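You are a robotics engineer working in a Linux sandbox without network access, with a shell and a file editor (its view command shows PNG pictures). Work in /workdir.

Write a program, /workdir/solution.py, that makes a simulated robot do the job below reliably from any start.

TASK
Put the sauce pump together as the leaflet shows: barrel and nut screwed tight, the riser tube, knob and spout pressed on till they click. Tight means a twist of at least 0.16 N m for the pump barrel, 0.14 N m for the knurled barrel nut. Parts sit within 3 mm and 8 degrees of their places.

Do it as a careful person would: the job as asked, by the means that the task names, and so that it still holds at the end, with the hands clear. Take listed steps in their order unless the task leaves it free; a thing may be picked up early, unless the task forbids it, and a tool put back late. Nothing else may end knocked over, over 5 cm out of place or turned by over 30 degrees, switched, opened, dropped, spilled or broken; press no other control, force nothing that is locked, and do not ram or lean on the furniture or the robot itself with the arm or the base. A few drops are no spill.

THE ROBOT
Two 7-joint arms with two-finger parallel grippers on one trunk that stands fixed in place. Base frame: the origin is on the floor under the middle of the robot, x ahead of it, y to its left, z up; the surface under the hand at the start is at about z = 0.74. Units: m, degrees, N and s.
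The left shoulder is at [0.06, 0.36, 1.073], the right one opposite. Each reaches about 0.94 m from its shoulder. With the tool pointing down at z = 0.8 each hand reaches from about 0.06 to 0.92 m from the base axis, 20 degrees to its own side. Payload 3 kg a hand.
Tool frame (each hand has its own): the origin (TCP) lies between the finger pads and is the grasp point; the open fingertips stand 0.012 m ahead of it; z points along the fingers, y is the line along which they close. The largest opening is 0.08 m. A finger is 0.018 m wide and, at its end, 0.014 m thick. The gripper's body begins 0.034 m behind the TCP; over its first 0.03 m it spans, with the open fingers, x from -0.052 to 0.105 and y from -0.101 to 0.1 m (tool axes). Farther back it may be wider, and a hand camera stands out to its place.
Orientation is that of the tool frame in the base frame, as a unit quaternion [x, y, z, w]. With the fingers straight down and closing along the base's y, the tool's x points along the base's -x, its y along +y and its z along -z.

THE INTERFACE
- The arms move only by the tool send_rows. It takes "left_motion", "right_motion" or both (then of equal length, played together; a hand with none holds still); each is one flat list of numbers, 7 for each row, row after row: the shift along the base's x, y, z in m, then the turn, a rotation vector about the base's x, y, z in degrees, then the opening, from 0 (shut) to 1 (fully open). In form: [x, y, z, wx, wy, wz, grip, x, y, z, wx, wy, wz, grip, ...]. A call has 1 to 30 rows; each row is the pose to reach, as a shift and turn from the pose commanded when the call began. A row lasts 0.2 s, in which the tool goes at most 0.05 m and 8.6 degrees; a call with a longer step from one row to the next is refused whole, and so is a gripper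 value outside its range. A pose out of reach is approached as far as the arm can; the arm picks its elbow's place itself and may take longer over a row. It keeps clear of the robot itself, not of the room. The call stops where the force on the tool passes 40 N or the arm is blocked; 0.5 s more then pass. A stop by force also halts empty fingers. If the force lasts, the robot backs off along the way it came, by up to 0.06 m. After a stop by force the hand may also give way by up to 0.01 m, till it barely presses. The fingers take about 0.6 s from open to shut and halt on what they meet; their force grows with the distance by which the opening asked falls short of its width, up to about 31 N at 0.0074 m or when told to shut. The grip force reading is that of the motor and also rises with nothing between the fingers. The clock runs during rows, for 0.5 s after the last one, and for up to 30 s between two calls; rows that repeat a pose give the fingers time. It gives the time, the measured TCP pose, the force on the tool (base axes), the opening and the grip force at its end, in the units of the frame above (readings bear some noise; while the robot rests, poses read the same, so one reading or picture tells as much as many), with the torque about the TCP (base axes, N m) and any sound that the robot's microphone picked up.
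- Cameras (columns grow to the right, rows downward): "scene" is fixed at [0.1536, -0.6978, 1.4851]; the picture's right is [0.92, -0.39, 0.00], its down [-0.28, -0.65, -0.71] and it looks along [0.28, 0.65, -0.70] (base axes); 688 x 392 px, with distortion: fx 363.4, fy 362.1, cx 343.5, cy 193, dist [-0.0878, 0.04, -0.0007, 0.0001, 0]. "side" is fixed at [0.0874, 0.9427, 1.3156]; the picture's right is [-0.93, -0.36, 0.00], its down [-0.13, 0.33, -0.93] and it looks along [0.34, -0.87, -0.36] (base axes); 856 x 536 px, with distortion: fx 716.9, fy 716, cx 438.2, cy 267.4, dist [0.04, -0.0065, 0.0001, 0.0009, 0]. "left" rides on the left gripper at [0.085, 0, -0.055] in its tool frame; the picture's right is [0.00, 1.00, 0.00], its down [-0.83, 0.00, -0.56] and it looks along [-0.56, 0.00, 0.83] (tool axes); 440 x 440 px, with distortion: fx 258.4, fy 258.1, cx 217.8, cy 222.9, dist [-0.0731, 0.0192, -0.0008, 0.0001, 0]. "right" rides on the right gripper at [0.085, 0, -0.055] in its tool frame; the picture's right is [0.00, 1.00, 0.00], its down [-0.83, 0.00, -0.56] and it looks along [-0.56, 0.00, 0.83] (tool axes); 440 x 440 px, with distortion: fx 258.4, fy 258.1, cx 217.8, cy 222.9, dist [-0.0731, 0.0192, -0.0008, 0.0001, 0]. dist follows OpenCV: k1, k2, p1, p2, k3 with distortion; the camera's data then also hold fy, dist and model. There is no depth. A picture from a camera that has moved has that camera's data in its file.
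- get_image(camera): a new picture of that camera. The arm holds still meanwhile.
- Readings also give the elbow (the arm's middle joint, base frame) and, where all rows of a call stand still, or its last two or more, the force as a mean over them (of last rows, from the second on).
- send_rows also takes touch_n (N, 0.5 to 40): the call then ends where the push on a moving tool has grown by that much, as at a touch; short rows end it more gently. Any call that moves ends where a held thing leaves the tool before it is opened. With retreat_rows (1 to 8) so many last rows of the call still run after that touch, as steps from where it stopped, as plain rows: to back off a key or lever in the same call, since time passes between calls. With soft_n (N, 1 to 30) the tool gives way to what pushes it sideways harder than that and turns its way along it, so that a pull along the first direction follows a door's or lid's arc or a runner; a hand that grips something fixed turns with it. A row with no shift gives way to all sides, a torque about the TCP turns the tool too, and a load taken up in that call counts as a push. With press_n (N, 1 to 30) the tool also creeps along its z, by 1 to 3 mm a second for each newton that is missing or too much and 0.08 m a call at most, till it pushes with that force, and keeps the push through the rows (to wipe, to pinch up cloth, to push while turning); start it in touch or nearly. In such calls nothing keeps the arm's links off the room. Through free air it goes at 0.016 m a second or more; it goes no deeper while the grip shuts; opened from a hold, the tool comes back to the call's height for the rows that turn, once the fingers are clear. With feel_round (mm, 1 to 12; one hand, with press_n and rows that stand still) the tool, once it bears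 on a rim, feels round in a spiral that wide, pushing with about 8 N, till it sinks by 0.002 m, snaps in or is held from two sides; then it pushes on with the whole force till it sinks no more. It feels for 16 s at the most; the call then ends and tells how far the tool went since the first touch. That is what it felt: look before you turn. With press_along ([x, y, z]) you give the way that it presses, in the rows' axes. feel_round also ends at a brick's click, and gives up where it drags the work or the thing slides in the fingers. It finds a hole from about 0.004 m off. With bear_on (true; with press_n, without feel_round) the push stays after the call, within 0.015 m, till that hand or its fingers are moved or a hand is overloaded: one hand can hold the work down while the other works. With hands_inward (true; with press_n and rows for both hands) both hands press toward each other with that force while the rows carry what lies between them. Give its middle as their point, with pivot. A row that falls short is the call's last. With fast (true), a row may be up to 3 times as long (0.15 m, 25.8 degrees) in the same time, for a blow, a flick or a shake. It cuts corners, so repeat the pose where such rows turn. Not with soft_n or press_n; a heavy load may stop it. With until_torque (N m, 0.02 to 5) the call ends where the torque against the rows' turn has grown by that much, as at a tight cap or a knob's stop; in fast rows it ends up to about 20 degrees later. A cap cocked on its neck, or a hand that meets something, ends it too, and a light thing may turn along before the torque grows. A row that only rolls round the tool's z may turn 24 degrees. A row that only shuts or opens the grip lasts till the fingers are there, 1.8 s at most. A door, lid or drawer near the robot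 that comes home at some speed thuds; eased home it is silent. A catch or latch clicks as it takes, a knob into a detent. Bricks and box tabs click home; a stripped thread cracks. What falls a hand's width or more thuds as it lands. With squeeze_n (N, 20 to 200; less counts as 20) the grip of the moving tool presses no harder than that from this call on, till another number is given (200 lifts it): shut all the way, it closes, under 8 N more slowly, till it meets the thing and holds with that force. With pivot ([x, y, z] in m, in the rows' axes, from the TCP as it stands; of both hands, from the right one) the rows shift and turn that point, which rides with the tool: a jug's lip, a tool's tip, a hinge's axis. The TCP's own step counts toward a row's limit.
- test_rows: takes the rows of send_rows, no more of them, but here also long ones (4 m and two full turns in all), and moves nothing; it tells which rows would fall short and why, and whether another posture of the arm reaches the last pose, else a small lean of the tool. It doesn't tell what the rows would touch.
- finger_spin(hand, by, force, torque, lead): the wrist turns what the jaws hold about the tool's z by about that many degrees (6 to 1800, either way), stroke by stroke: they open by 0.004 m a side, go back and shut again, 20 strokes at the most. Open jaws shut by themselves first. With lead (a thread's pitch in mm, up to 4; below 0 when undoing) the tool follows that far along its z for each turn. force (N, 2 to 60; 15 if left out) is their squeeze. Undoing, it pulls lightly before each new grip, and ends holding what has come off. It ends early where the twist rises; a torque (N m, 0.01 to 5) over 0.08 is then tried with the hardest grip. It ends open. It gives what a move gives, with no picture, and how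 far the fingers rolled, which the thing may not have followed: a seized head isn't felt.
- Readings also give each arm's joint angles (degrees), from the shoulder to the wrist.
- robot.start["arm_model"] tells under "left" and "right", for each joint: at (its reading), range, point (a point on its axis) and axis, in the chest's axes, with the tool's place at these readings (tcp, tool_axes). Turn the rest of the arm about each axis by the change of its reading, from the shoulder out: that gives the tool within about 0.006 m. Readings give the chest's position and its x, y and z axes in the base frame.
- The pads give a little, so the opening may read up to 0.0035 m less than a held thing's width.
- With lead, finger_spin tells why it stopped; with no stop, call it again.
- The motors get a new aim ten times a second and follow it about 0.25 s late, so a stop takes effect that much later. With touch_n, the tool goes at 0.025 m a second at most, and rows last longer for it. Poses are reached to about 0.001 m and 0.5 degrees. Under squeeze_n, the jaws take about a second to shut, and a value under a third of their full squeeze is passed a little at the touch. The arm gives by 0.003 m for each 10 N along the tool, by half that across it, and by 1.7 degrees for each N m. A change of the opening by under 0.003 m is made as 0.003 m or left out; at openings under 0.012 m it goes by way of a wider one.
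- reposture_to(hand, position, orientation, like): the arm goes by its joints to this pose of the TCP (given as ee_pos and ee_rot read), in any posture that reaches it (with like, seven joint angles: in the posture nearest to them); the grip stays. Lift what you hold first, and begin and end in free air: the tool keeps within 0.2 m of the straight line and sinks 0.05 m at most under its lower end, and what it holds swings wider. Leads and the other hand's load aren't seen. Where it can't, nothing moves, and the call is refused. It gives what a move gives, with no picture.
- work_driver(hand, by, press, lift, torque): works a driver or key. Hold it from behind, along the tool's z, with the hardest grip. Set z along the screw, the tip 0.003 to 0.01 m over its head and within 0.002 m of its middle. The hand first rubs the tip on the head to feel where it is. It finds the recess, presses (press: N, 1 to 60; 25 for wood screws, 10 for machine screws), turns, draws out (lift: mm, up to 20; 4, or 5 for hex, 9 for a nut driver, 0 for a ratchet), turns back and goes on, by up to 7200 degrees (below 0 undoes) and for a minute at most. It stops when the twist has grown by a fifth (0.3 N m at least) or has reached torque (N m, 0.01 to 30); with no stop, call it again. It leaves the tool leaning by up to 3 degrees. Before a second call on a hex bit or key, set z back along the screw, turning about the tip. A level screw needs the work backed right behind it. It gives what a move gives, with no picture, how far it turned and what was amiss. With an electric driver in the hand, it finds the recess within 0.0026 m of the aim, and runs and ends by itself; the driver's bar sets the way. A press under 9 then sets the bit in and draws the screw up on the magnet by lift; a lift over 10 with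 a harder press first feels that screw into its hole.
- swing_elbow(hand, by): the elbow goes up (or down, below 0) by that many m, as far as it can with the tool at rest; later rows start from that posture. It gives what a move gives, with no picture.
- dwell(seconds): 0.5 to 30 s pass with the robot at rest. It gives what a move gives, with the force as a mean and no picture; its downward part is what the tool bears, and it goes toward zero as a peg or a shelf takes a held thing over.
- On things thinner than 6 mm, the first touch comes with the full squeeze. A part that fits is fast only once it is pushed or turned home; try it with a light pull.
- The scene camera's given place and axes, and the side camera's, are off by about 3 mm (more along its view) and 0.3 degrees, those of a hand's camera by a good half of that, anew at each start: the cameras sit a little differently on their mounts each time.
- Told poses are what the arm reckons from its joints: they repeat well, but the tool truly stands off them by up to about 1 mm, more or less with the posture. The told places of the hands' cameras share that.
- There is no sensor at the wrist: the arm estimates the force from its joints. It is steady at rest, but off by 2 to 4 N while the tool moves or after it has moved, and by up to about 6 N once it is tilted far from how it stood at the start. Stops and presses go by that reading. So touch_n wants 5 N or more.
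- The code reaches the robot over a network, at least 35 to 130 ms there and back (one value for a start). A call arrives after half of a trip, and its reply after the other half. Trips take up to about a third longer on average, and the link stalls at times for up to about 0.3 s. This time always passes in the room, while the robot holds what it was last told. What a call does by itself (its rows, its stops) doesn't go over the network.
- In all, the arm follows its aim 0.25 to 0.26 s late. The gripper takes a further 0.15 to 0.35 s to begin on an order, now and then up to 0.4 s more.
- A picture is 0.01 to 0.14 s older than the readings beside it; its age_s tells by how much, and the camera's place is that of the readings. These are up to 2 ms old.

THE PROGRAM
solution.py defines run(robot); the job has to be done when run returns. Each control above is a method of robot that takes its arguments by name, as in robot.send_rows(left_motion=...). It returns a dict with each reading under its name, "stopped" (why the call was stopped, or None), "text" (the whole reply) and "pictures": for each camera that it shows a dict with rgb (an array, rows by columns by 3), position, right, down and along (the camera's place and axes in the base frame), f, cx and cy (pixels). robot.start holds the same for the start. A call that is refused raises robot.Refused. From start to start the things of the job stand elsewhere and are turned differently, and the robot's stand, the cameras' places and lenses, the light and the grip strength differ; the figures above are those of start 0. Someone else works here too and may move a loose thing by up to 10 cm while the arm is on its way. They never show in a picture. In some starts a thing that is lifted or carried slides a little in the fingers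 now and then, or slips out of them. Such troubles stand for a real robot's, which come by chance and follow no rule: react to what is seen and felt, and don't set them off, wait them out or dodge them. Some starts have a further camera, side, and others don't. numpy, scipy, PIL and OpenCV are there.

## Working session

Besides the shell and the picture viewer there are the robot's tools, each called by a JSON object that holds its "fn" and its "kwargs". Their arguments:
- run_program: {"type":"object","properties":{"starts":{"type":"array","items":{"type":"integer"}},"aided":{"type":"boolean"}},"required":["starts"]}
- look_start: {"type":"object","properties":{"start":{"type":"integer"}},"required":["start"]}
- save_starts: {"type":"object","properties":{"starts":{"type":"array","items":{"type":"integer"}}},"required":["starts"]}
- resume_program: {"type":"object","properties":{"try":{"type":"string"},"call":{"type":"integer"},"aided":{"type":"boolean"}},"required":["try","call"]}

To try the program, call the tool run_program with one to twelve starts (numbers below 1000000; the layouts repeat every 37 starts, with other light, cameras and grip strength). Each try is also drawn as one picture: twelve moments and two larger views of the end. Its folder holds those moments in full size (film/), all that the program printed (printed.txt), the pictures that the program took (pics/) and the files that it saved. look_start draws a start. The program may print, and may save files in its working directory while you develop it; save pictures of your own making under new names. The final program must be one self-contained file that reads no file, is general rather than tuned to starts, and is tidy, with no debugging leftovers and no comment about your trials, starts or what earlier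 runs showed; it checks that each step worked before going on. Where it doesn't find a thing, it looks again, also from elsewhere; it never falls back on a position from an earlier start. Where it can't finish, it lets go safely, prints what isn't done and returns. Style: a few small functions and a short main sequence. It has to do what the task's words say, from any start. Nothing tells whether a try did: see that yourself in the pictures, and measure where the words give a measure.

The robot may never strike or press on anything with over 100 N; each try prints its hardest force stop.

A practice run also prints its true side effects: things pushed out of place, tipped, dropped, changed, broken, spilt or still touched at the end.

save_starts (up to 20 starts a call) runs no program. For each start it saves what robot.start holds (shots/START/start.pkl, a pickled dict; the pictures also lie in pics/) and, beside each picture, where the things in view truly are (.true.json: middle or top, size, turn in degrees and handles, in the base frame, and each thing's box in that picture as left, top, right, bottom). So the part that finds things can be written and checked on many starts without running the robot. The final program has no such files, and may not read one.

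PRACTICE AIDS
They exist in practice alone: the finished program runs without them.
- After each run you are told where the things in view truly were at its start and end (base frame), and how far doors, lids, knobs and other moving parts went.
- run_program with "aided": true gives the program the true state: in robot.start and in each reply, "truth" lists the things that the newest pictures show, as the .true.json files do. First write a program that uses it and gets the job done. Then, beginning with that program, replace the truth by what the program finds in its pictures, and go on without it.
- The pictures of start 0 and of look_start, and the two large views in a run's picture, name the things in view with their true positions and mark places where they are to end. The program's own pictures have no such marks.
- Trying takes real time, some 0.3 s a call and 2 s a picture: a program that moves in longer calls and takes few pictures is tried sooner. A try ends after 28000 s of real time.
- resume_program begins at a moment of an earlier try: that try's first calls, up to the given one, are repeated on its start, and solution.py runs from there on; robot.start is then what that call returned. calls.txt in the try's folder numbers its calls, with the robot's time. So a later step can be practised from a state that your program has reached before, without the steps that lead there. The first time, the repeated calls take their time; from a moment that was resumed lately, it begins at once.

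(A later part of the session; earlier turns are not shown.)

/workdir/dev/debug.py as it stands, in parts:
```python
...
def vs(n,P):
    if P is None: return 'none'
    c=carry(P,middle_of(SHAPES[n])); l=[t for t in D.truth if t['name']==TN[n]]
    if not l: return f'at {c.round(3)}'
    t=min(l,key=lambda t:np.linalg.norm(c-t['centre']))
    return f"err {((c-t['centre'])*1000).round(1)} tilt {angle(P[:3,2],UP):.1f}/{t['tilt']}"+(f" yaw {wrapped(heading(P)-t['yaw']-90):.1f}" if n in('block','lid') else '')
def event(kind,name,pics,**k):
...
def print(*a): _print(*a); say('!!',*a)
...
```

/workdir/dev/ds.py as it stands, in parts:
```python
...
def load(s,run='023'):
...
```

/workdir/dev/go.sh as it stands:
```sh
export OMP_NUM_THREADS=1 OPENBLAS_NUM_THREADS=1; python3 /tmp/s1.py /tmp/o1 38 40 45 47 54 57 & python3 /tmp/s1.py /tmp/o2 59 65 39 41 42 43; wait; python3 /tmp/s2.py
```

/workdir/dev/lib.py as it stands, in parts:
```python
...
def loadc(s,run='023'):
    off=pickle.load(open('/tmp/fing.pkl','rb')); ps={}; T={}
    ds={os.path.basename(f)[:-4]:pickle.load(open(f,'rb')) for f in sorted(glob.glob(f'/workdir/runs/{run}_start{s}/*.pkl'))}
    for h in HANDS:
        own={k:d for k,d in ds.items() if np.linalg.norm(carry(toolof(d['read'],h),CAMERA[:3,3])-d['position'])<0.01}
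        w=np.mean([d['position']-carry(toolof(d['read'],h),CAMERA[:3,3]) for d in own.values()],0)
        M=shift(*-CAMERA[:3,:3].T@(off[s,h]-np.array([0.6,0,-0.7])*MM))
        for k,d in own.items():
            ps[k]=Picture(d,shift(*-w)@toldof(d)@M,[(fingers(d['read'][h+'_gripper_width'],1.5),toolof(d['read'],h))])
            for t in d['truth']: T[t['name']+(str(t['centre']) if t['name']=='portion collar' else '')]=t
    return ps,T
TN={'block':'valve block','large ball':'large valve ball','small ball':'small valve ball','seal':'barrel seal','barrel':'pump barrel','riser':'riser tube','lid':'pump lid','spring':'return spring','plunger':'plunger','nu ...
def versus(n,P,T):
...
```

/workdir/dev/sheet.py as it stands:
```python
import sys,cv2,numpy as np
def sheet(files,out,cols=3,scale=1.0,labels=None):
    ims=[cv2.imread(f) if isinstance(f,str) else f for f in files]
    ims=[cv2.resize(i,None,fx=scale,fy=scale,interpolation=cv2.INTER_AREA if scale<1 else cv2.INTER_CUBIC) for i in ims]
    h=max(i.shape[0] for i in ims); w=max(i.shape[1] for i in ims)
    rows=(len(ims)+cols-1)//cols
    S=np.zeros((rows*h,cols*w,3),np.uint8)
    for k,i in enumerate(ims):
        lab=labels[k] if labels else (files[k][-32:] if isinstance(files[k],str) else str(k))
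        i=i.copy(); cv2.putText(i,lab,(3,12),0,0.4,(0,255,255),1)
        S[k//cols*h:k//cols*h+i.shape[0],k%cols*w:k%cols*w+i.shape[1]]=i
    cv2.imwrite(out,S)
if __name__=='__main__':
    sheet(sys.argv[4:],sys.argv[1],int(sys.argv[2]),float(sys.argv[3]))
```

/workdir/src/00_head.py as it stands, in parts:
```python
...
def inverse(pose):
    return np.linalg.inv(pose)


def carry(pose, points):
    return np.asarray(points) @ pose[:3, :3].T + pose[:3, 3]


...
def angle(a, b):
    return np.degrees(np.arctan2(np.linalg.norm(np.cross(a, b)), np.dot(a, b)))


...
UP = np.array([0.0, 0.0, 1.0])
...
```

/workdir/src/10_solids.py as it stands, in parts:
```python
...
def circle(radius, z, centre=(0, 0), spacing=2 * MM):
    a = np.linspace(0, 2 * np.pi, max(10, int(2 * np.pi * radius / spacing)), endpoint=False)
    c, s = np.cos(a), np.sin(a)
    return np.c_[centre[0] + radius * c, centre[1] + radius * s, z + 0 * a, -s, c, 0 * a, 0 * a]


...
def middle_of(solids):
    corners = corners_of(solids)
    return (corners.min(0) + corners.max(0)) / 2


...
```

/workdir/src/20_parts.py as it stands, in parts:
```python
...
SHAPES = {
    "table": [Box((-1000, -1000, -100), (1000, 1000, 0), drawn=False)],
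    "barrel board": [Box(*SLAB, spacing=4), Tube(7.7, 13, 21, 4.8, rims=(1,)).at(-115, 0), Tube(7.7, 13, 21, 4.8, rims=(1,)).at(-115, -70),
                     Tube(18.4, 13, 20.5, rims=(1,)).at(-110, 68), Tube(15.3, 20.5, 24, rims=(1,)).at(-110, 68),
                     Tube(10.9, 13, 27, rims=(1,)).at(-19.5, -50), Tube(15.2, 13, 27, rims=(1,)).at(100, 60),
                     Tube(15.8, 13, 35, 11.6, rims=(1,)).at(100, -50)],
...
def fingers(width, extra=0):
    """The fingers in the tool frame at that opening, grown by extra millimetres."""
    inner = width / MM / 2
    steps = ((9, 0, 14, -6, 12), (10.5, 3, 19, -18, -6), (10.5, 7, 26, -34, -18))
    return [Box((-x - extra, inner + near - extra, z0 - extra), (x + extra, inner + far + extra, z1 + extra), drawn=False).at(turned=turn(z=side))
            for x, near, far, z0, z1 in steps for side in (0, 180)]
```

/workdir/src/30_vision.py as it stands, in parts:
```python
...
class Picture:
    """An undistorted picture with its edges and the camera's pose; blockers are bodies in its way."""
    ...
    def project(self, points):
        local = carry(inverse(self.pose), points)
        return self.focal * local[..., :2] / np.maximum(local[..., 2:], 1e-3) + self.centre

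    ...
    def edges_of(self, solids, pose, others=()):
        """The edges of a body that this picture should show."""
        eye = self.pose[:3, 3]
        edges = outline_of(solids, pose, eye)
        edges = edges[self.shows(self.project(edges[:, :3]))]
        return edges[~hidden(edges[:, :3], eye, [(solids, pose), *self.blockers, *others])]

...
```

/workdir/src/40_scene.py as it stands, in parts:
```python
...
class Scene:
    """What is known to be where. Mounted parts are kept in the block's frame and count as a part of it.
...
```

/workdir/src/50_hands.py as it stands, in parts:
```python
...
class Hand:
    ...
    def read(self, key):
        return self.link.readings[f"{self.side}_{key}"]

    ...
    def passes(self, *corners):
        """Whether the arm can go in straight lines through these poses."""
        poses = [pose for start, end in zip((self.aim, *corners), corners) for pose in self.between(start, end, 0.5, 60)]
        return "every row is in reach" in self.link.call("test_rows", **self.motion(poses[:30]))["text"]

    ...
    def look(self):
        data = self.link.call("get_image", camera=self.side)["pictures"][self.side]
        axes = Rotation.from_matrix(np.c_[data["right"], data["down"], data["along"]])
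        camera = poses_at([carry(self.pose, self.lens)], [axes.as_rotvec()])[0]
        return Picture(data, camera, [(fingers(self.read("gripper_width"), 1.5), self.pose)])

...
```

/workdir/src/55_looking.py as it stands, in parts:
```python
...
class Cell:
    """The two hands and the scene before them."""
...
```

```bash
cd /workdir; cat dev/lib.py | head -60; cat > dev/ev.py <<'EOF'
import os,glob,pickle,json,sys
os.environ['OMP_NUM_THREADS']='1'; os.environ['OPENBLAS_NUM_THREADS']='1'
from PIL import Image
exec(compile(''.join(open(f).read() for f in sorted(glob.glob('/workdir/src/*.py'))),'src','exec'))
np.set_printoptions(suppress=True,linewidth=200)
TN={'block':'valve block','large ball':'large valve ball','small ball':'small valve ball','seal':'barrel seal','barrel':'pump barrel','riser':'riser tube','lid':'pump lid','spring':'return spring','plunger':'plunger','nut':'knurled barrel nut','knob':'plunger knob','spout':'sauce spout','yellow collar':'portion collar','green collar':'portion collar'}
def events(run): return pickle.load(open(f'/workdir/runs/{run}/events.pkl','rb'))
_files={}
def picfile(run,n,side):
    if run not in _files:
        calls=[l.split() for l in open(f'/workdir/runs/{run}/calls.txt') if l[0].isdigit()]
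        ns=[int(c[0]) for c in calls if c[-1]=='get_image']
        fs=sorted((f for f in glob.glob(f'/workdir/runs/{run}/pics/*.png') if int(os.path.basename(f).split('_')[0])>0),key=lambda f:int(os.path.basename(f).split('_')[0]))
        _files[run]=dict(zip(ns,fs)) if len(ns)==len(fs) else print('mismatch',len(ns),len(fs))
    return _files[run][n]
def pic(run,tag):
    n,side,width,tool,cam=tag; f=picfile(run,n,side); d=json.load(open(f[:-4]+'.json')); d['rgb']=np.array(Image.open(f).convert('RGB'))
    return Picture(d,cam,[(fingers(width,1.5),tool)])
def scene_of(e):
    s=Scene(); s.poses=dict(e['poses']); s.mounted=dict(e['mounted']); return s
def vs(n,P,truth):
    if P is None: return 'none'
    c=carry(P,middle_of(SHAPES[n])); l=[t for t in truth if t['name']==TN[n]]
    if not l: return f'at {c.round(3)}'
    t=min(l,key=lambda t:np.linalg.norm(c-t['centre']))
    return f"err {((c-t['centre'])*1000).round(1)} tilt {angle(P[:3,2],UP):.1f}/{t['tilt']}"
def draw(p,bodies,z=1,crop=None,colours=((255,0,0),(0,255,0),(0,128,255))):
    im=cv2.resize(p.image.astype(np.uint8),None,fx=z,fy=z,interpolation=cv2.INTER_CUBIC)
    for k,(solids,pose) in enumerate(bodies):
        for u,v in p.project(p.edges_of(solids,pose)[:,:3]): cv2.circle(im,(int((u+.5)*z),int((v+.5)*z)),1 if z>1 else 0,colours[k%3],-1)
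    if crop is not None:
        c,r=crop; u,v=((p.project(np.array(c))+.5)*z).astype(int); r=int(r*z); im=np.pad(im,((r,r),(r,r),(0,0))); u=np.clip(u,0,440*z-1); v=np.clip(v,0,440*z-1); im=im[v:v+2*r,u:u+2*r]
    return im
def sheet(ims,cols,name='/workdir/v.png'):
    ims=ims+[ims[0]*0]*(-len(ims)%cols); Image.fromarray(np.vstack([np.hstack(ims[i:i+cols]) for i in range(0,len(ims),cols)])).save(name)
class FakeRobot:
    Refused=ValueError
    def __init__(s): s.start=pickle.load(open('/workdir/shots/0/start.pkl','rb'))
    def test_rows(s,**a): return {'text':'every row is in reach'}
def cell_of(e):
    c=Cell(FakeRobot()); c.scene.poses.update(e['poses']); c.scene.mounted.update(e['mounted']); c.use=lambda h:h
    return c
EOF
cat > /tmp/a.py <<'EOF'
exec(open('/workdir/dev/ev.py').read())
ims=[]
for r,n in (('027_start8','riser'),('027_start11','riser'),('027_start12','riser'),('027_start5','spout'),('027_start7','large ball'),('027_start6','seal')):
    E=[e for e in events(r) if e['kind']=='find' and e['name']==n]
    e=E[1] if len(E)>1 else E[0]; P=e['result'][0]
    L=e['poses'].get('leaflet')
    if n=='riser':
        ends=carry(P,[(0,0,0),(0,0,0.078),(0,0,0.137)])
        print(r,'ends',ends.round(3).tolist(),'to leaflet',carry(inverse(L),ends)[:,0].round(3),'board frame',carry(inverse(e['poses']['barrel board']),ends)[:,:2].round(3).tolist())
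    ims.append(draw(pic(r,e['pics'][0]),[(SHAPES[n],P)]))
sheet(ims,3)
EOF
python3 /tmp/a.py
```

```text
import pickle,sys,glob,os,time
sys.path.insert(0,'/workdir/dev')
from sheet import sheet
SRC=os.environ.get('SRC','[0-3]*')
exec(''.join(open(f).read() for f in sorted(glob.glob(f'/workdir/src/{SRC}.py'))))
STARTS=[38,40,45,47,54,57,59,65,39,41,42,43]
def overlay(pic,bodies,s=3,crop=None,pad=12):
    im=cv2.resize(cv2.cvtColor(pic.image.astype(np.uint8),cv2.COLOR_RGB2BGR),None,fx=s,fy=s,interpolation=cv2.INTER_CUBIC)
    allp=[]
    for k,(sol,pose) in enumerate(bodies):
        e=pic.edges_of(sol,pose,[b for j,b in enumerate(bodies) if j!=k])
        if not len(e): continue
        px,n=pic.draw(e); w=pic.match(e,0.8)[2]
        if crop is None or k in crop: allp.append(px)
        for p,ww in zip(px,w):
            cv2.circle(im,tuple(np.round(((p+0.5)*s-0.5)*4).astype(int)),4,(0,255,0) if ww>0.4 else (0,0,255),-1,cv2.LINE_AA,2)
    if crop is not None and allp:
        a=np.vstack(allp); lo=np.maximum(a.min(0)-pad,0); hi=a.max(0)+pad
        im=im[int(lo[1]*s):int(hi[1]*s),int(lo[0]*s):int(hi[0]*s)]
    return im
def fitbox(im,w,h):
    k=min(w/im.shape[1],h/im.shape[0]); return cv2.resize(im,None,fx=k,fy=k,interpolation=cv2.INTER_AREA)
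def toolof(r,h):
    T=shift(*r[h+'_ee_pos']); T[:3,:3]=Rotation.from_quat(r[h+'_ee_rot']).as_matrix(); return T
def toldof(d):
    T=shift(*d['position']); T[:3,:3]=Rotation.from_matrix(np.c_[d['right'],d['down'],d['along']]).as_matrix(); return T
def loadc(s,run='023'):
    off=pickle.load(open('/tmp/fing.pkl','rb')); ps={}; T={}
    ds={os.path.basename(f)[:-4]:pickle.load(open(f,'rb')) for f in sorted(glob.glob(f'/workdir/runs/{run}_start{s}/*.pkl'))}
    for h in HANDS:
        own={k:d for k,d in ds.items() if np.linalg.norm(carry(toolof(d['read'],h),CAMERA[:3,3])-d['position'])<0.01}
        w=np.mean([d['position']-carry(toolof(d['read'],h),CAMERA[:3,3]) for d in own.values()],0)
        M=shift(*-CAMERA[:3,:3].T@(off[s,h]-np.array([0.6,0,-0.7])*MM))
        for k,d in own.items():
            ps[k]=Picture(d,shift(*-w)@toldof(d)@M,[(fingers(d['read'][h+'_gripper_width'],1.5),toolof(d['read'],h))])
            for t in d['truth']: T[t['name']+(str(t['centre']) if t['name']=='portion collar' else '')]=t
    return ps,T
TN={'block':'valve block','large ball':'large valve ball','small ball':'small valve ball','seal':'barrel seal','barrel':'pump barrel','riser':'riser tube','lid':'pump lid','spring':'return spring','plunger':'plunger','nut':'knurled barrel nut','knob':'plunger knob','spout':'sauce spout','yellow collar':'portion collar','green collar':'portion collar'}
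def versus(n,P,T):
    c=carry(P,middle_of(SHAPES[n])); l=[t for t in T if t['name']==TN[n]]
    if not l: return None
    t=min(l,key=lambda t:np.linalg.norm(c-t['centre']))
    return (c-t['centre'])*1000,angle(P[:3,2],UP),t['tilt']
def rectify(p,F,x0,x1,y0,y1,res=0.001):
    X,Y=np.meshgrid(np.arange(x0,x1,res),np.arange(y0,y1,res))
    uv=p.project(carry(F,np.stack([X,Y,0*X],-1))).astype(np.float32)
    return cv2.cvtColor(cv2.remap(p.image,uv[...,0],uv[...,1],cv2.INTER_CUBIC).clip(0,255).astype(np.uint8),cv2.COLOR_RGB2BGR)
027_start8 ends [[0.672, 0.245, 0.751], [0.693, 0.17, 0.756], [0.709, 0.113, 0.759]] to leaflet [-0.034 -0.015 -0.001] board frame [[0.168, 0.03], [0.189, -0.045], [0.205, -0.102]]
027_start11 ends [[0.838, 0.097, 0.752], [0.846, 0.02, 0.756], [0.851, -0.039, 0.759]] to leaflet [-0.02  -0.014 -0.009] board frame [[0.183, 0.033], [0.19, -0.045], [0.196, -0.103]]
027_start12 ends [[0.757, 0.035, 0.764], [0.791, 0.105, 0.756], [0.817, 0.158, 0.751]] to leaflet [-0.06  -0.028 -0.004] board frame [[0.151, -0.129], [0.185, -0.059], [0.211, -0.007]]
```

```bash
cd /workdir; wc -l src/*; cat src/00_head.py src/10_solids.py src/20_parts.py
```

```text
   94 src/00_head.py
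  219 src/10_solids.py
   85 src/20_parts.py
  144 src/30_vision.py
  149 src/35_search.py
   84 src/40_scene.py
  233 src/50_hands.py
  155 src/55_looking.py
  142 src/60_grasps.py
  190 src/70_steps.py
   65 src/90_main.py
 1560 total
"""Assembles the sauce pump in the order of its leaflet.

Every part has a solid model. The hand cameras find a part by fitting the model's
edges to their pictures; the same models serve to choose grasps that touch nothing else.
Poses are 4 x 4 matrices in the base frame, in metres.
"""
import collections
import copy
import functools
import itertools

import cv2
import numpy as np
from scipy.spatial import cKDTree
from scipy.spatial.transform import Rotation

MM = 0.001
TABLE_Z = 0.74
HANDS = ("left", "right")
RANDOM = np.random.default_rng(0)


class Trouble(Exception):
    """A step could not be done."""


# ---------------------------------------------------------------- poses

def shift(x=0.0, y=0.0, z=0.0):
    pose = np.eye(4)
    pose[:3, 3] = x, y, z
    return pose


def turn(x=0.0, y=0.0, z=0.0):
    """The turn by a rotation vector in degrees."""
    pose = np.eye(4)
    pose[:3, :3] = cv2.Rodrigues(np.radians([x, y, z]))[0]
    return pose


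def inverse(pose):
    return np.linalg.inv(pose)


def carry(pose, points):
    return np.asarray(points) @ pose[:3, :3].T + pose[:3, 3]


def rotation_vector(pose):
    return Rotation.from_matrix(pose[:3, :3]).as_rotvec(degrees=True)


def unit(v):
    return v / (np.linalg.norm(v, axis=-1, keepdims=True) + 1e-12)


def apart(a, b):
    """The distance between two poses."""
    return np.linalg.norm(a[:3, 3] - b[:3, 3])


def turn_between(a, b):
    """The angle between two poses."""
    return np.degrees(np.arccos(np.clip((a[:3, :3] * b[:3, :3]).sum() / 2 - 0.5, -1, 1)))


def angle(a, b):
    return np.degrees(np.arctan2(np.linalg.norm(np.cross(a, b)), np.dot(a, b)))


def swing(a, b):
    """The shortest turn that takes direction a to direction b."""
    axis = np.cross(a, b)
    if np.linalg.norm(axis) < 1e-9:
        axis = np.cross(a, [0.6, 0.8, 0.01])
    return turn(*unit(axis) * angle(a, b))


def about(point, motion):
    """The motion, taken about the point instead of the origin."""
    return shift(*point) @ motion @ shift(*-np.asarray(point))


def heading(pose):
    return np.degrees(np.arctan2(pose[1, 0], pose[0, 0]))


def wrapped(degrees):
    return (degrees + 180) % 360 - 180


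UP = np.array([0.0, 0.0, 1.0])
DOWN = turn(y=180)


# ---------------------------------------------------------------- solids
# An edge is a row of point, tangent and bulge. A crease has no bulge; the flank of something
# round lies on its axis and is seen that far to the side of it.

def circle(radius, z, centre=(0, 0), spacing=2 * MM):
    a = np.linspace(0, 2 * np.pi, max(10, int(2 * np.pi * radius / spacing)), endpoint=False)
    c, s = np.cos(a), np.sin(a)
    return np.c_[centre[0] + radius * c, centre[1] + radius * s, z + 0 * a, -s, c, 0 * a, 0 * a]


def segment(a, b, spacing=2 * MM):
    a, b = np.asarray(a, float), np.asarray(b, float)
    count = max(1, int(np.linalg.norm(b - a) / spacing))
    share = (np.arange(count)[:, None] + 0.5) / count
    return np.c_[a + share * (b - a), np.tile(unit(b - a), (count, 1)), np.zeros(count)]


def flanks(axis, radius):
    """The two edges of something round about that axis."""
    return np.vstack([np.c_[axis[:, :6], np.broadcast_to(side * radius, len(axis))] for side in (1, -1)])


def carry_edges(pose, edges):
    return np.c_[carry(pose, edges[:, :3]), edges[:, 3:6] @ pose[:3, :3].T, edges[:, 6]]


def within_planes(start, way, low, high):
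    """The stretch of each ray that lies between two planes."""
    way = np.where(abs(way) < 1e-9, 1e-9, way)
    a, b = (low - start) / way, (high - start) / way
    return np.minimum(a, b), np.maximum(a, b)


def within_cylinder(start, way, radius):
    """The stretch of each ray that lies in an upright, endless cylinder."""
    a = (way ** 2).sum(1) + 1e-12
    middle = -(start * way).sum(1) / a
    half = np.sqrt(np.maximum(middle ** 2 - ((start ** 2).sum(1) - radius ** 2) / a, 0))
    return middle - half, middle + half


class Solid:
    """A box or cylinder with upright holes, in its own frame. Subclasses take millimetres."""
    frame, holes, radius, edges = np.eye(4), (), None, np.zeros((0, 7))

    def at(self, x=0, y=0, z=0, turned=np.eye(4)):
        self.frame = shift(x * MM, y * MM, z * MM) @ turned
        return self

    def moved(self, pose):
        twin = copy.copy(self)
        twin.frame = pose @ self.frame
        return twin

    def hides(self, start, way, reach):
        """Which rays pass through the material."""
        inset = 0.25 * MM
        near, far = within_planes(start, way, self.low + inset, self.high - inset)
        near, far = np.maximum(near.max(1), 0), np.minimum(far.min(1), reach)
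        if self.radius:
            enter, leave = within_cylinder(start[:, :2], way[:, :2], self.radius - inset)
            near, far = np.maximum(near, enter), np.minimum(far, leave)
        length = far - near
        for x, y, r in self.holes:
            enter, leave = within_cylinder(start[:, :2] - (x, y), way[:, :2], r + inset)
            length = length - np.maximum(np.minimum(far, leave) - np.maximum(near, enter), 0)
        return length > 1e-5

    def distance(self, points):
        """Distance from the material, below zero inside it."""
        gap = np.maximum(self.low - points, points - self.high)
        if self.radius:
            gap = np.c_[np.hypot(points[:, 0], points[:, 1]) - self.high[0], gap[:, 2]]
        for x, y, r in self.holes:
            gap[:, 0] = np.maximum(gap[:, 0], r - np.hypot(points[:, 0] - x, points[:, 1] - y))
        return np.linalg.norm(np.maximum(gap, 0), axis=1) + np.minimum(gap.max(1), 0)

    def outline(self, eye, up):
        """The edges where that eye sees them, but for flanks that face the ground and merge with it."""
        points, tangents, bulge = self.edges[:, :3], self.edges[:, 3:6], self.edges[:, 6:]
        aside = np.cross(tangents, eye - points)
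        ratio = np.clip(bulge / (np.linalg.norm(aside, axis=1, keepdims=True) + 1e-9), -1, 1)
        aside = unit(aside)
        out = bulge * (aside * np.sqrt(1 - ratio ** 2) + ratio * np.cross(aside, tangents))
        return np.c_[points + out, tangents, 0 * bulge][(abs(ratio[:, 0]) < 1) & (out @ up > -0.15 * abs(bulge[:, 0]) - 0.9 * MM)]

    def skin(self, spacing):
        """Points all over the surface."""
        axes = [np.linspace(a, b, int(np.ceil((b - a) / spacing)) + 1) for a, b in zip(self.low, self.high)]
        grid = np.stack(np.meshgrid(*axes), -1).reshape(-1, 3)
        points = grid[((grid == self.low) | (grid == self.high)).any(1)]
        if self.radius:
            points[:, :2] /= np.maximum(np.hypot(*points[:, :2].T) / self.high[0], 1)[:, None]
        return carry(self.frame, points)


class Box(Solid):
    def __init__(self, low, high, holes=(), corner=0, spacing=2, drawn=True):
        self.low, self.high, self.holes = np.array(low) * MM, np.array(high) * MM, np.array(holes) * MM
        self.corners = np.array(list(itertools.product(*zip(self.low, self.high))))
        edges = [circle(r, z, (x, y)) for x, y, r in self.holes for z in (self.low[2], self.high[2])]
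        for axis, i, j in itertools.product(range(2 if corner else 3), range(2), range(2)) if drawn else ():
            a, b = (np.where(np.roll([end, i, j], axis), self.high, self.low) for end in (0, 1))
            edges.append(segment(a + np.eye(3)[axis] * corner * MM, b - np.eye(3)[axis] * corner * MM, spacing * MM))
        self.edges = np.vstack([self.edges, *edges])


class Tube(Solid):
    """A cylinder or cone from z0 to z1; rims tells which of its ends show as edges."""

    def __init__(self, radius, z0, z1, bore=0, top=None, rims=(0, 1)):
        radii, ends = np.array([radius, top or radius]) * MM, np.array([z0, z1]) * MM
        self.radius, self.holes = radii.min(), [(0, 0, bore * MM)] if bore else ()
        self.low, self.high = np.r_[-radii.max(), -radii.max(), ends[0]], np.r_[radii.max(), radii.max(), ends[1]]
        self.corners = np.vstack([circle(r, z)[:, :3] for r, z in zip(radii, ends)])
        axis = segment(UP * ends[0], UP * ends[1])
        sides = [] if top else [flanks(axis, self.radius)]
        self.edges = np.vstack(sides + [circle(r, ends[i]) for i in rims for r in (radii[i], bore * MM) if r])


def pipe(a, b, radius, rims=()):
    """A rod between two points."""
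    way = np.subtract(b, a)
    return Tube(radius, 0, np.linalg.norm(way), rims=rims).at(*a, swing(UP, way))


class Ball(Tube):
    """A mirror ball. Its rim mirrors the ground; what shows is the mirrored room, like a smaller ball a little higher up."""

    def __init__(self, radius):
        super().__init__(radius, 0, 2 * radius)
        self.edges = circle(self.radius, 1.3 * self.radius)
        self.edges[:, :2], self.edges[:, 6] = 0, 0.77 * self.radius

    def hides(self, start, way, reach):
        return np.zeros(len(start), bool)

    def distance(self, points):
        return np.linalg.norm(points - UP * self.radius, axis=1) - self.radius

    def outline(self, eye, up):
        centre = self.edges[0, :3]
        return carry_edges(shift(*centre) @ swing(UP, eye - centre), circle(self.edges[0, 6], 0, spacing=MM))


class Coil(Tube):
    def __init__(self, radius, wire, height, turns):
        super().__init__(radius, 0, height)
        a, middle = np.linspace(0, 2 * np.pi * turns, 20 * turns), (radius - wire) * MM
        path = np.c_[middle * np.cos(a), middle * np.sin(a), np.linspace(wire, height - wire, len(a)) * MM]
        windings = [np.c_[path, unit(np.gradient(path, axis=0)), 0 * a], circle(middle, path[0, 2]), circle(middle, path[-1, 2])]
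        self.edges = flanks(np.vstack(windings), wire * MM)

    def hides(self, start, way, reach):
        return np.zeros(len(start), bool)


class Drawing(Box):
    """A box that is known by the lines on it rather than by its own edges."""

    def __init__(self, low, high, lines, spacing):
        super().__init__(low, high, drawn=False)
        self.edges = np.vstack([segment(np.array(a) * MM, np.array(b) * MM, spacing * MM) for a, b in lines])


def hidden(points, eye, bodies):
    """Which points the bodies, as (solids, pose) pairs, hide from the eye."""
    reach = np.linalg.norm(eye - points, axis=1)
    way, covered = (eye - points) / reach[:, None], np.zeros(len(points), bool)
    for solids, pose in bodies:
        for solid in solids:
            back = inverse(pose @ solid.frame)
            covered |= solid.hides(carry(back, points), way @ back[:3, :3].T, reach)
    return covered


def gaps(points, bodies):
    """How far each point is from the nearest of the bodies."""
    nearest = np.ones(len(points))
    for solids, pose in bodies:
        for solid in solids:
            local = carry(inverse(pose @ solid.frame), points)
            near = ((local > solid.low - 0.03) & (local < solid.high + 0.03)).all(1)
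            if near.any():
                nearest[near] = np.minimum(nearest[near], solid.distance(local[near]))
    return np.minimum(nearest, 0.03)


def outline_of(solids, pose, eye):
    frames = [pose @ solid.frame for solid in solids]
    return np.vstack([carry_edges(frame, solid.outline(carry(inverse(frame), eye), frame[2, :3])) for solid, frame in zip(solids, frames)])


def skin_of(solids, spacing):
    return np.vstack([solid.skin(spacing) for solid in solids])


def sparse(points, count):
    """So many of the points, as far from each other as can be."""
    chosen, distance = [], np.linalg.norm(points - points.mean(0), axis=1)
    for _ in range(count):
        chosen.append(points[distance.argmax()])
        distance = np.minimum(distance if len(chosen) > 1 else 1, np.linalg.norm(points - chosen[-1], axis=1))
    return np.array(chosen)


def corners_of(solids):
    return np.vstack([carry(solid.frame, solid.corners) for solid in solids])


def middle_of(solids):
    corners = corners_of(solids)
    return (corners.min(0) + corners.max(0)) / 2


def top_of(solids, pose):
    return carry(pose, corners_of(solids))[:, 2].max()


# ---------------------------------------------------------------- the things, in millimetres, each from the middle of its foot

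SOCKET_GAP = 66.3
SLAB = ((-155, -110, 0), (155, 110, 12.5))
LEAFLET_GRID = ([((0, y, 14.5), (0, y, 275.5)) for y in range(-200, 201, 80)]
                + [((0, -200, z), (0, 200, z)) for z in (6, 14.5, 101.5, 188.5, 275.5)])
SHAPES = {
    "table": [Box((-1000, -1000, -100), (1000, 1000, 0), drawn=False)],
    "barrel board": [Box(*SLAB, spacing=4), Tube(7.7, 13, 21, 4.8, rims=(1,)).at(-115, 0), Tube(7.7, 13, 21, 4.8, rims=(1,)).at(-115, -70),
                     Tube(18.4, 13, 20.5, rims=(1,)).at(-110, 68), Tube(15.3, 20.5, 24, rims=(1,)).at(-110, 68),
                     Tube(10.9, 13, 27, rims=(1,)).at(-19.5, -50), Tube(15.2, 13, 27, rims=(1,)).at(100, 60),
                     Tube(15.8, 13, 35, 11.6, rims=(1,)).at(100, -50)],
    "lid board": [Box(*SLAB, spacing=4), Tube(5, 13, 21, rims=(1,)).at(-85, -75), Tube(5.5, 13, 24, rims=(1,)).at(0, -75),
                  Box((60, -63, 13), (140, -57, 25)), Box((60, 56, 13), (140, 62, 25))],
    "leaflet": [Drawing((0, -210, 0), (60, 210, 308), LEAFLET_GRID, 6).at(turned=turn(y=30))],
    "print": [Box((0, -210, 22), (1, 210, 308), drawn=False).at(turned=turn(y=30))],
    "block": [Box((-50, -99.2, 0), (50, 50.8, 5.5), corner=12), Box((-8.8, -49, 5.5), (8.8, -26, 23.3)),
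              Tube(26.8, 5.5, 28.5, 12.7), Tube(26.8, 28.5, 48, 22.1, rims=(1,)),
              Tube(17, 5.5, 27.5, 9.8).at(y=-SOCKET_GAP), Tube(17, 27.5, 48, 12.7, rims=(1,)).at(y=-SOCKET_GAP)],
    "large ball": [Ball(11)],
    "small ball": [Ball(8)],
    "seal": [Tube(20.2, 0, 5.6, 17.3)],
    "barrel": [Tube(19.9, 0, 70, 16.8, rims=(0,)), Tube(25.9, 70, 73, 16.8), Tube(20, 73, 89, 16.8)],
    "riser": [Tube(10.9, 0, 76), Tube(15.9, 76, 79.5), Tube(10.9, 79.5, 125), Tube(6.8, 125, 137, 4.7)],
    "lid": [Box((-48.2, -104.2, 0), (48.2, 45.8, 2.5), [(0, 0, 20.8), (0, -SOCKET_GAP, 11.8)]),
            Box((-50.7, -104.2, 0), (-48.2, 45.8, 13.7)), Box((48.2, -104.2, 0), (50.7, 45.8, 13.7))],
    "spring": [Coil(16, 1.2, 55, 7)],
    "plunger": [Tube(16.4, 0, 12.3), Tube(6.9, 12.3, 96), Tube(3.9, 96, 107.5)],
    "nut": [Tube(24.8, 0, 14, 20.4, rims=(0,)), Tube(24.8, 14, 18, 7.4, rims=(1,))],
    "yellow collar": [Tube(14.9, 0, 12, 7.5)],
    "green collar": [Tube(14.9, 0, 12, 7.5)],
    "knob": [Tube(18.9, 0, 18), Tube(18.9, 18, 24, top=13, rims=(1,))],
    "spout": [Tube(11.9, 0, 24, 7.8, rims=(0,)), Tube(11.9, 24, 28, top=8), pipe((-11, 0, 20.1), (-73, 0, 28.8), 5.6),
              pipe((-73, 0, 28.8), (-84, 0, 21.7), 5.6), pipe((-84, 0, 21.7), (-84.5, 0, 6.7), 5.6, rims=(1,))],
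}
BOARDS = {"barrel board": ("block", "seal", "barrel", "plunger", "spring", "riser", "large ball", "small ball"),
          "lid board": ("yellow collar", "green collar", "lid", "knob", "nut", "spout")}
FIXTURES = ("table", "leaflet", *BOARDS)
BALLS = ("large ball", "small ball")
ALIKE_AT_BOTH_ENDS = ("seal", "spring", "yellow collar", "green collar")
LEVELS = (0, 13, 22)
COLOURS = {"seal": "red", "knob": "black", "yellow collar": "yellow", "green collar": "green"}
ROLLS = collections.defaultdict(lambda: (0, 0, 30, 55, 90, 180), {
    "block": (0,), "large ball": (0,), "small ball": (0,), "lid": (0, 0, 10, -10), "spout": range(0, 360, 30),
    **dict.fromkeys(("barrel", "riser", "spring", "plunger"), (0, 82, 90, 98))})

# In the leaflet's order: where each part ends in the block's frame, what it goes onto, and how low the tool may follow it.
Place = collections.namedtuple("Place", "y z mate lowest", defaults=(0,))
PLACES = {
    "large ball": Place(0, 6, "block", 62),
    "small ball": Place(-SOCKET_GAP, 12, "block", 62),
    "seal": Place(0, 30, "block", 49),
    "barrel": Place(0, 36, "block"),
    "riser": Place(-SOCKET_GAP, 30, "block"),
    "lid": Place(0, 110, "riser"),
    "spring": Place(0, 30, "barrel", 142),
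    "plunger": Place(0, 85, "barrel"),
    "nut": Place(0, 114, "plunger", 163),
    "yellow collar": Place(0, 132, "plunger", 163),
    "green collar": Place(0, 144, "plunger", 171),
    "knob": Place(0, 183, "plunger"),
    "spout": Place(-SOCKET_GAP, 155, "riser"),
}
SCREWED, PRESSED, KEYED = ("barrel", "nut"), ("riser", "knob", "spout"), ("lid", "spout")
SUNK = (*BALLS, "seal", "spring")
THREAD_LENGTH, THREAD_PITCH, FIRM_TWIST = 6 * MM, 2 * MM, 0.24
TRIES = 6

OPEN = 0.08
CAMERA = shift(0.085, 0, -0.055) @ turn(y=-34.24) @ turn(z=90)
PAD_LINES = [((9.3, 1, 9.13), (9.3, 12.3, 9.13)), ((9.3, 2, -5.72), (9.3, 7.5, -5.72)), ((9.3, 9.12, -4.7), (9.17, 9.12, 7.9)),
             ((9.3, 14, -4.7), (9.12, 14, 7.9)), ((-8.1, 1.5, -5.79), (-8.1, 7, -5.79)), ((-7, 8.2, -5.72), (8.3, 8.2, -5.72))]
PAD_EDGES = [Drawing((0, 0, 0), (0, 0, 0), [[(x, side * (40 + y), z) for x, y, z in line] for line in PAD_LINES for side in (1, -1)], 1)]
PALM = [Box((-21, -102, -66), (21, 102, -34)), Box((-31, -102, -100), (31, 102, -66)), Box((-52, -17, -83), (-21, 17, -43)),
        Box((68, -15, -88), (108, 15, -48)), Box((21, -15, -100), (90, 15, -75)), Tube(45, -260, -100), Box((-25, 0, -150), (25, 90, -110))]


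def fingers(width, extra=0):
    """The fingers in the tool frame at that opening, grown by extra millimetres."""
    inner = width / MM / 2
    steps = ((9, 0, 14, -6, 12), (10.5, 3, 19, -18, -6), (10.5, 7, 26, -34, -18))
    return [Box((-x - extra, inner + near - extra, z0 - extra), (x + extra, inner + far + extra, z1 + extra), drawn=False).at(turned=turn(z=side))
            for x, near, far, z0, z1 in steps for side in (0, 180)]
```

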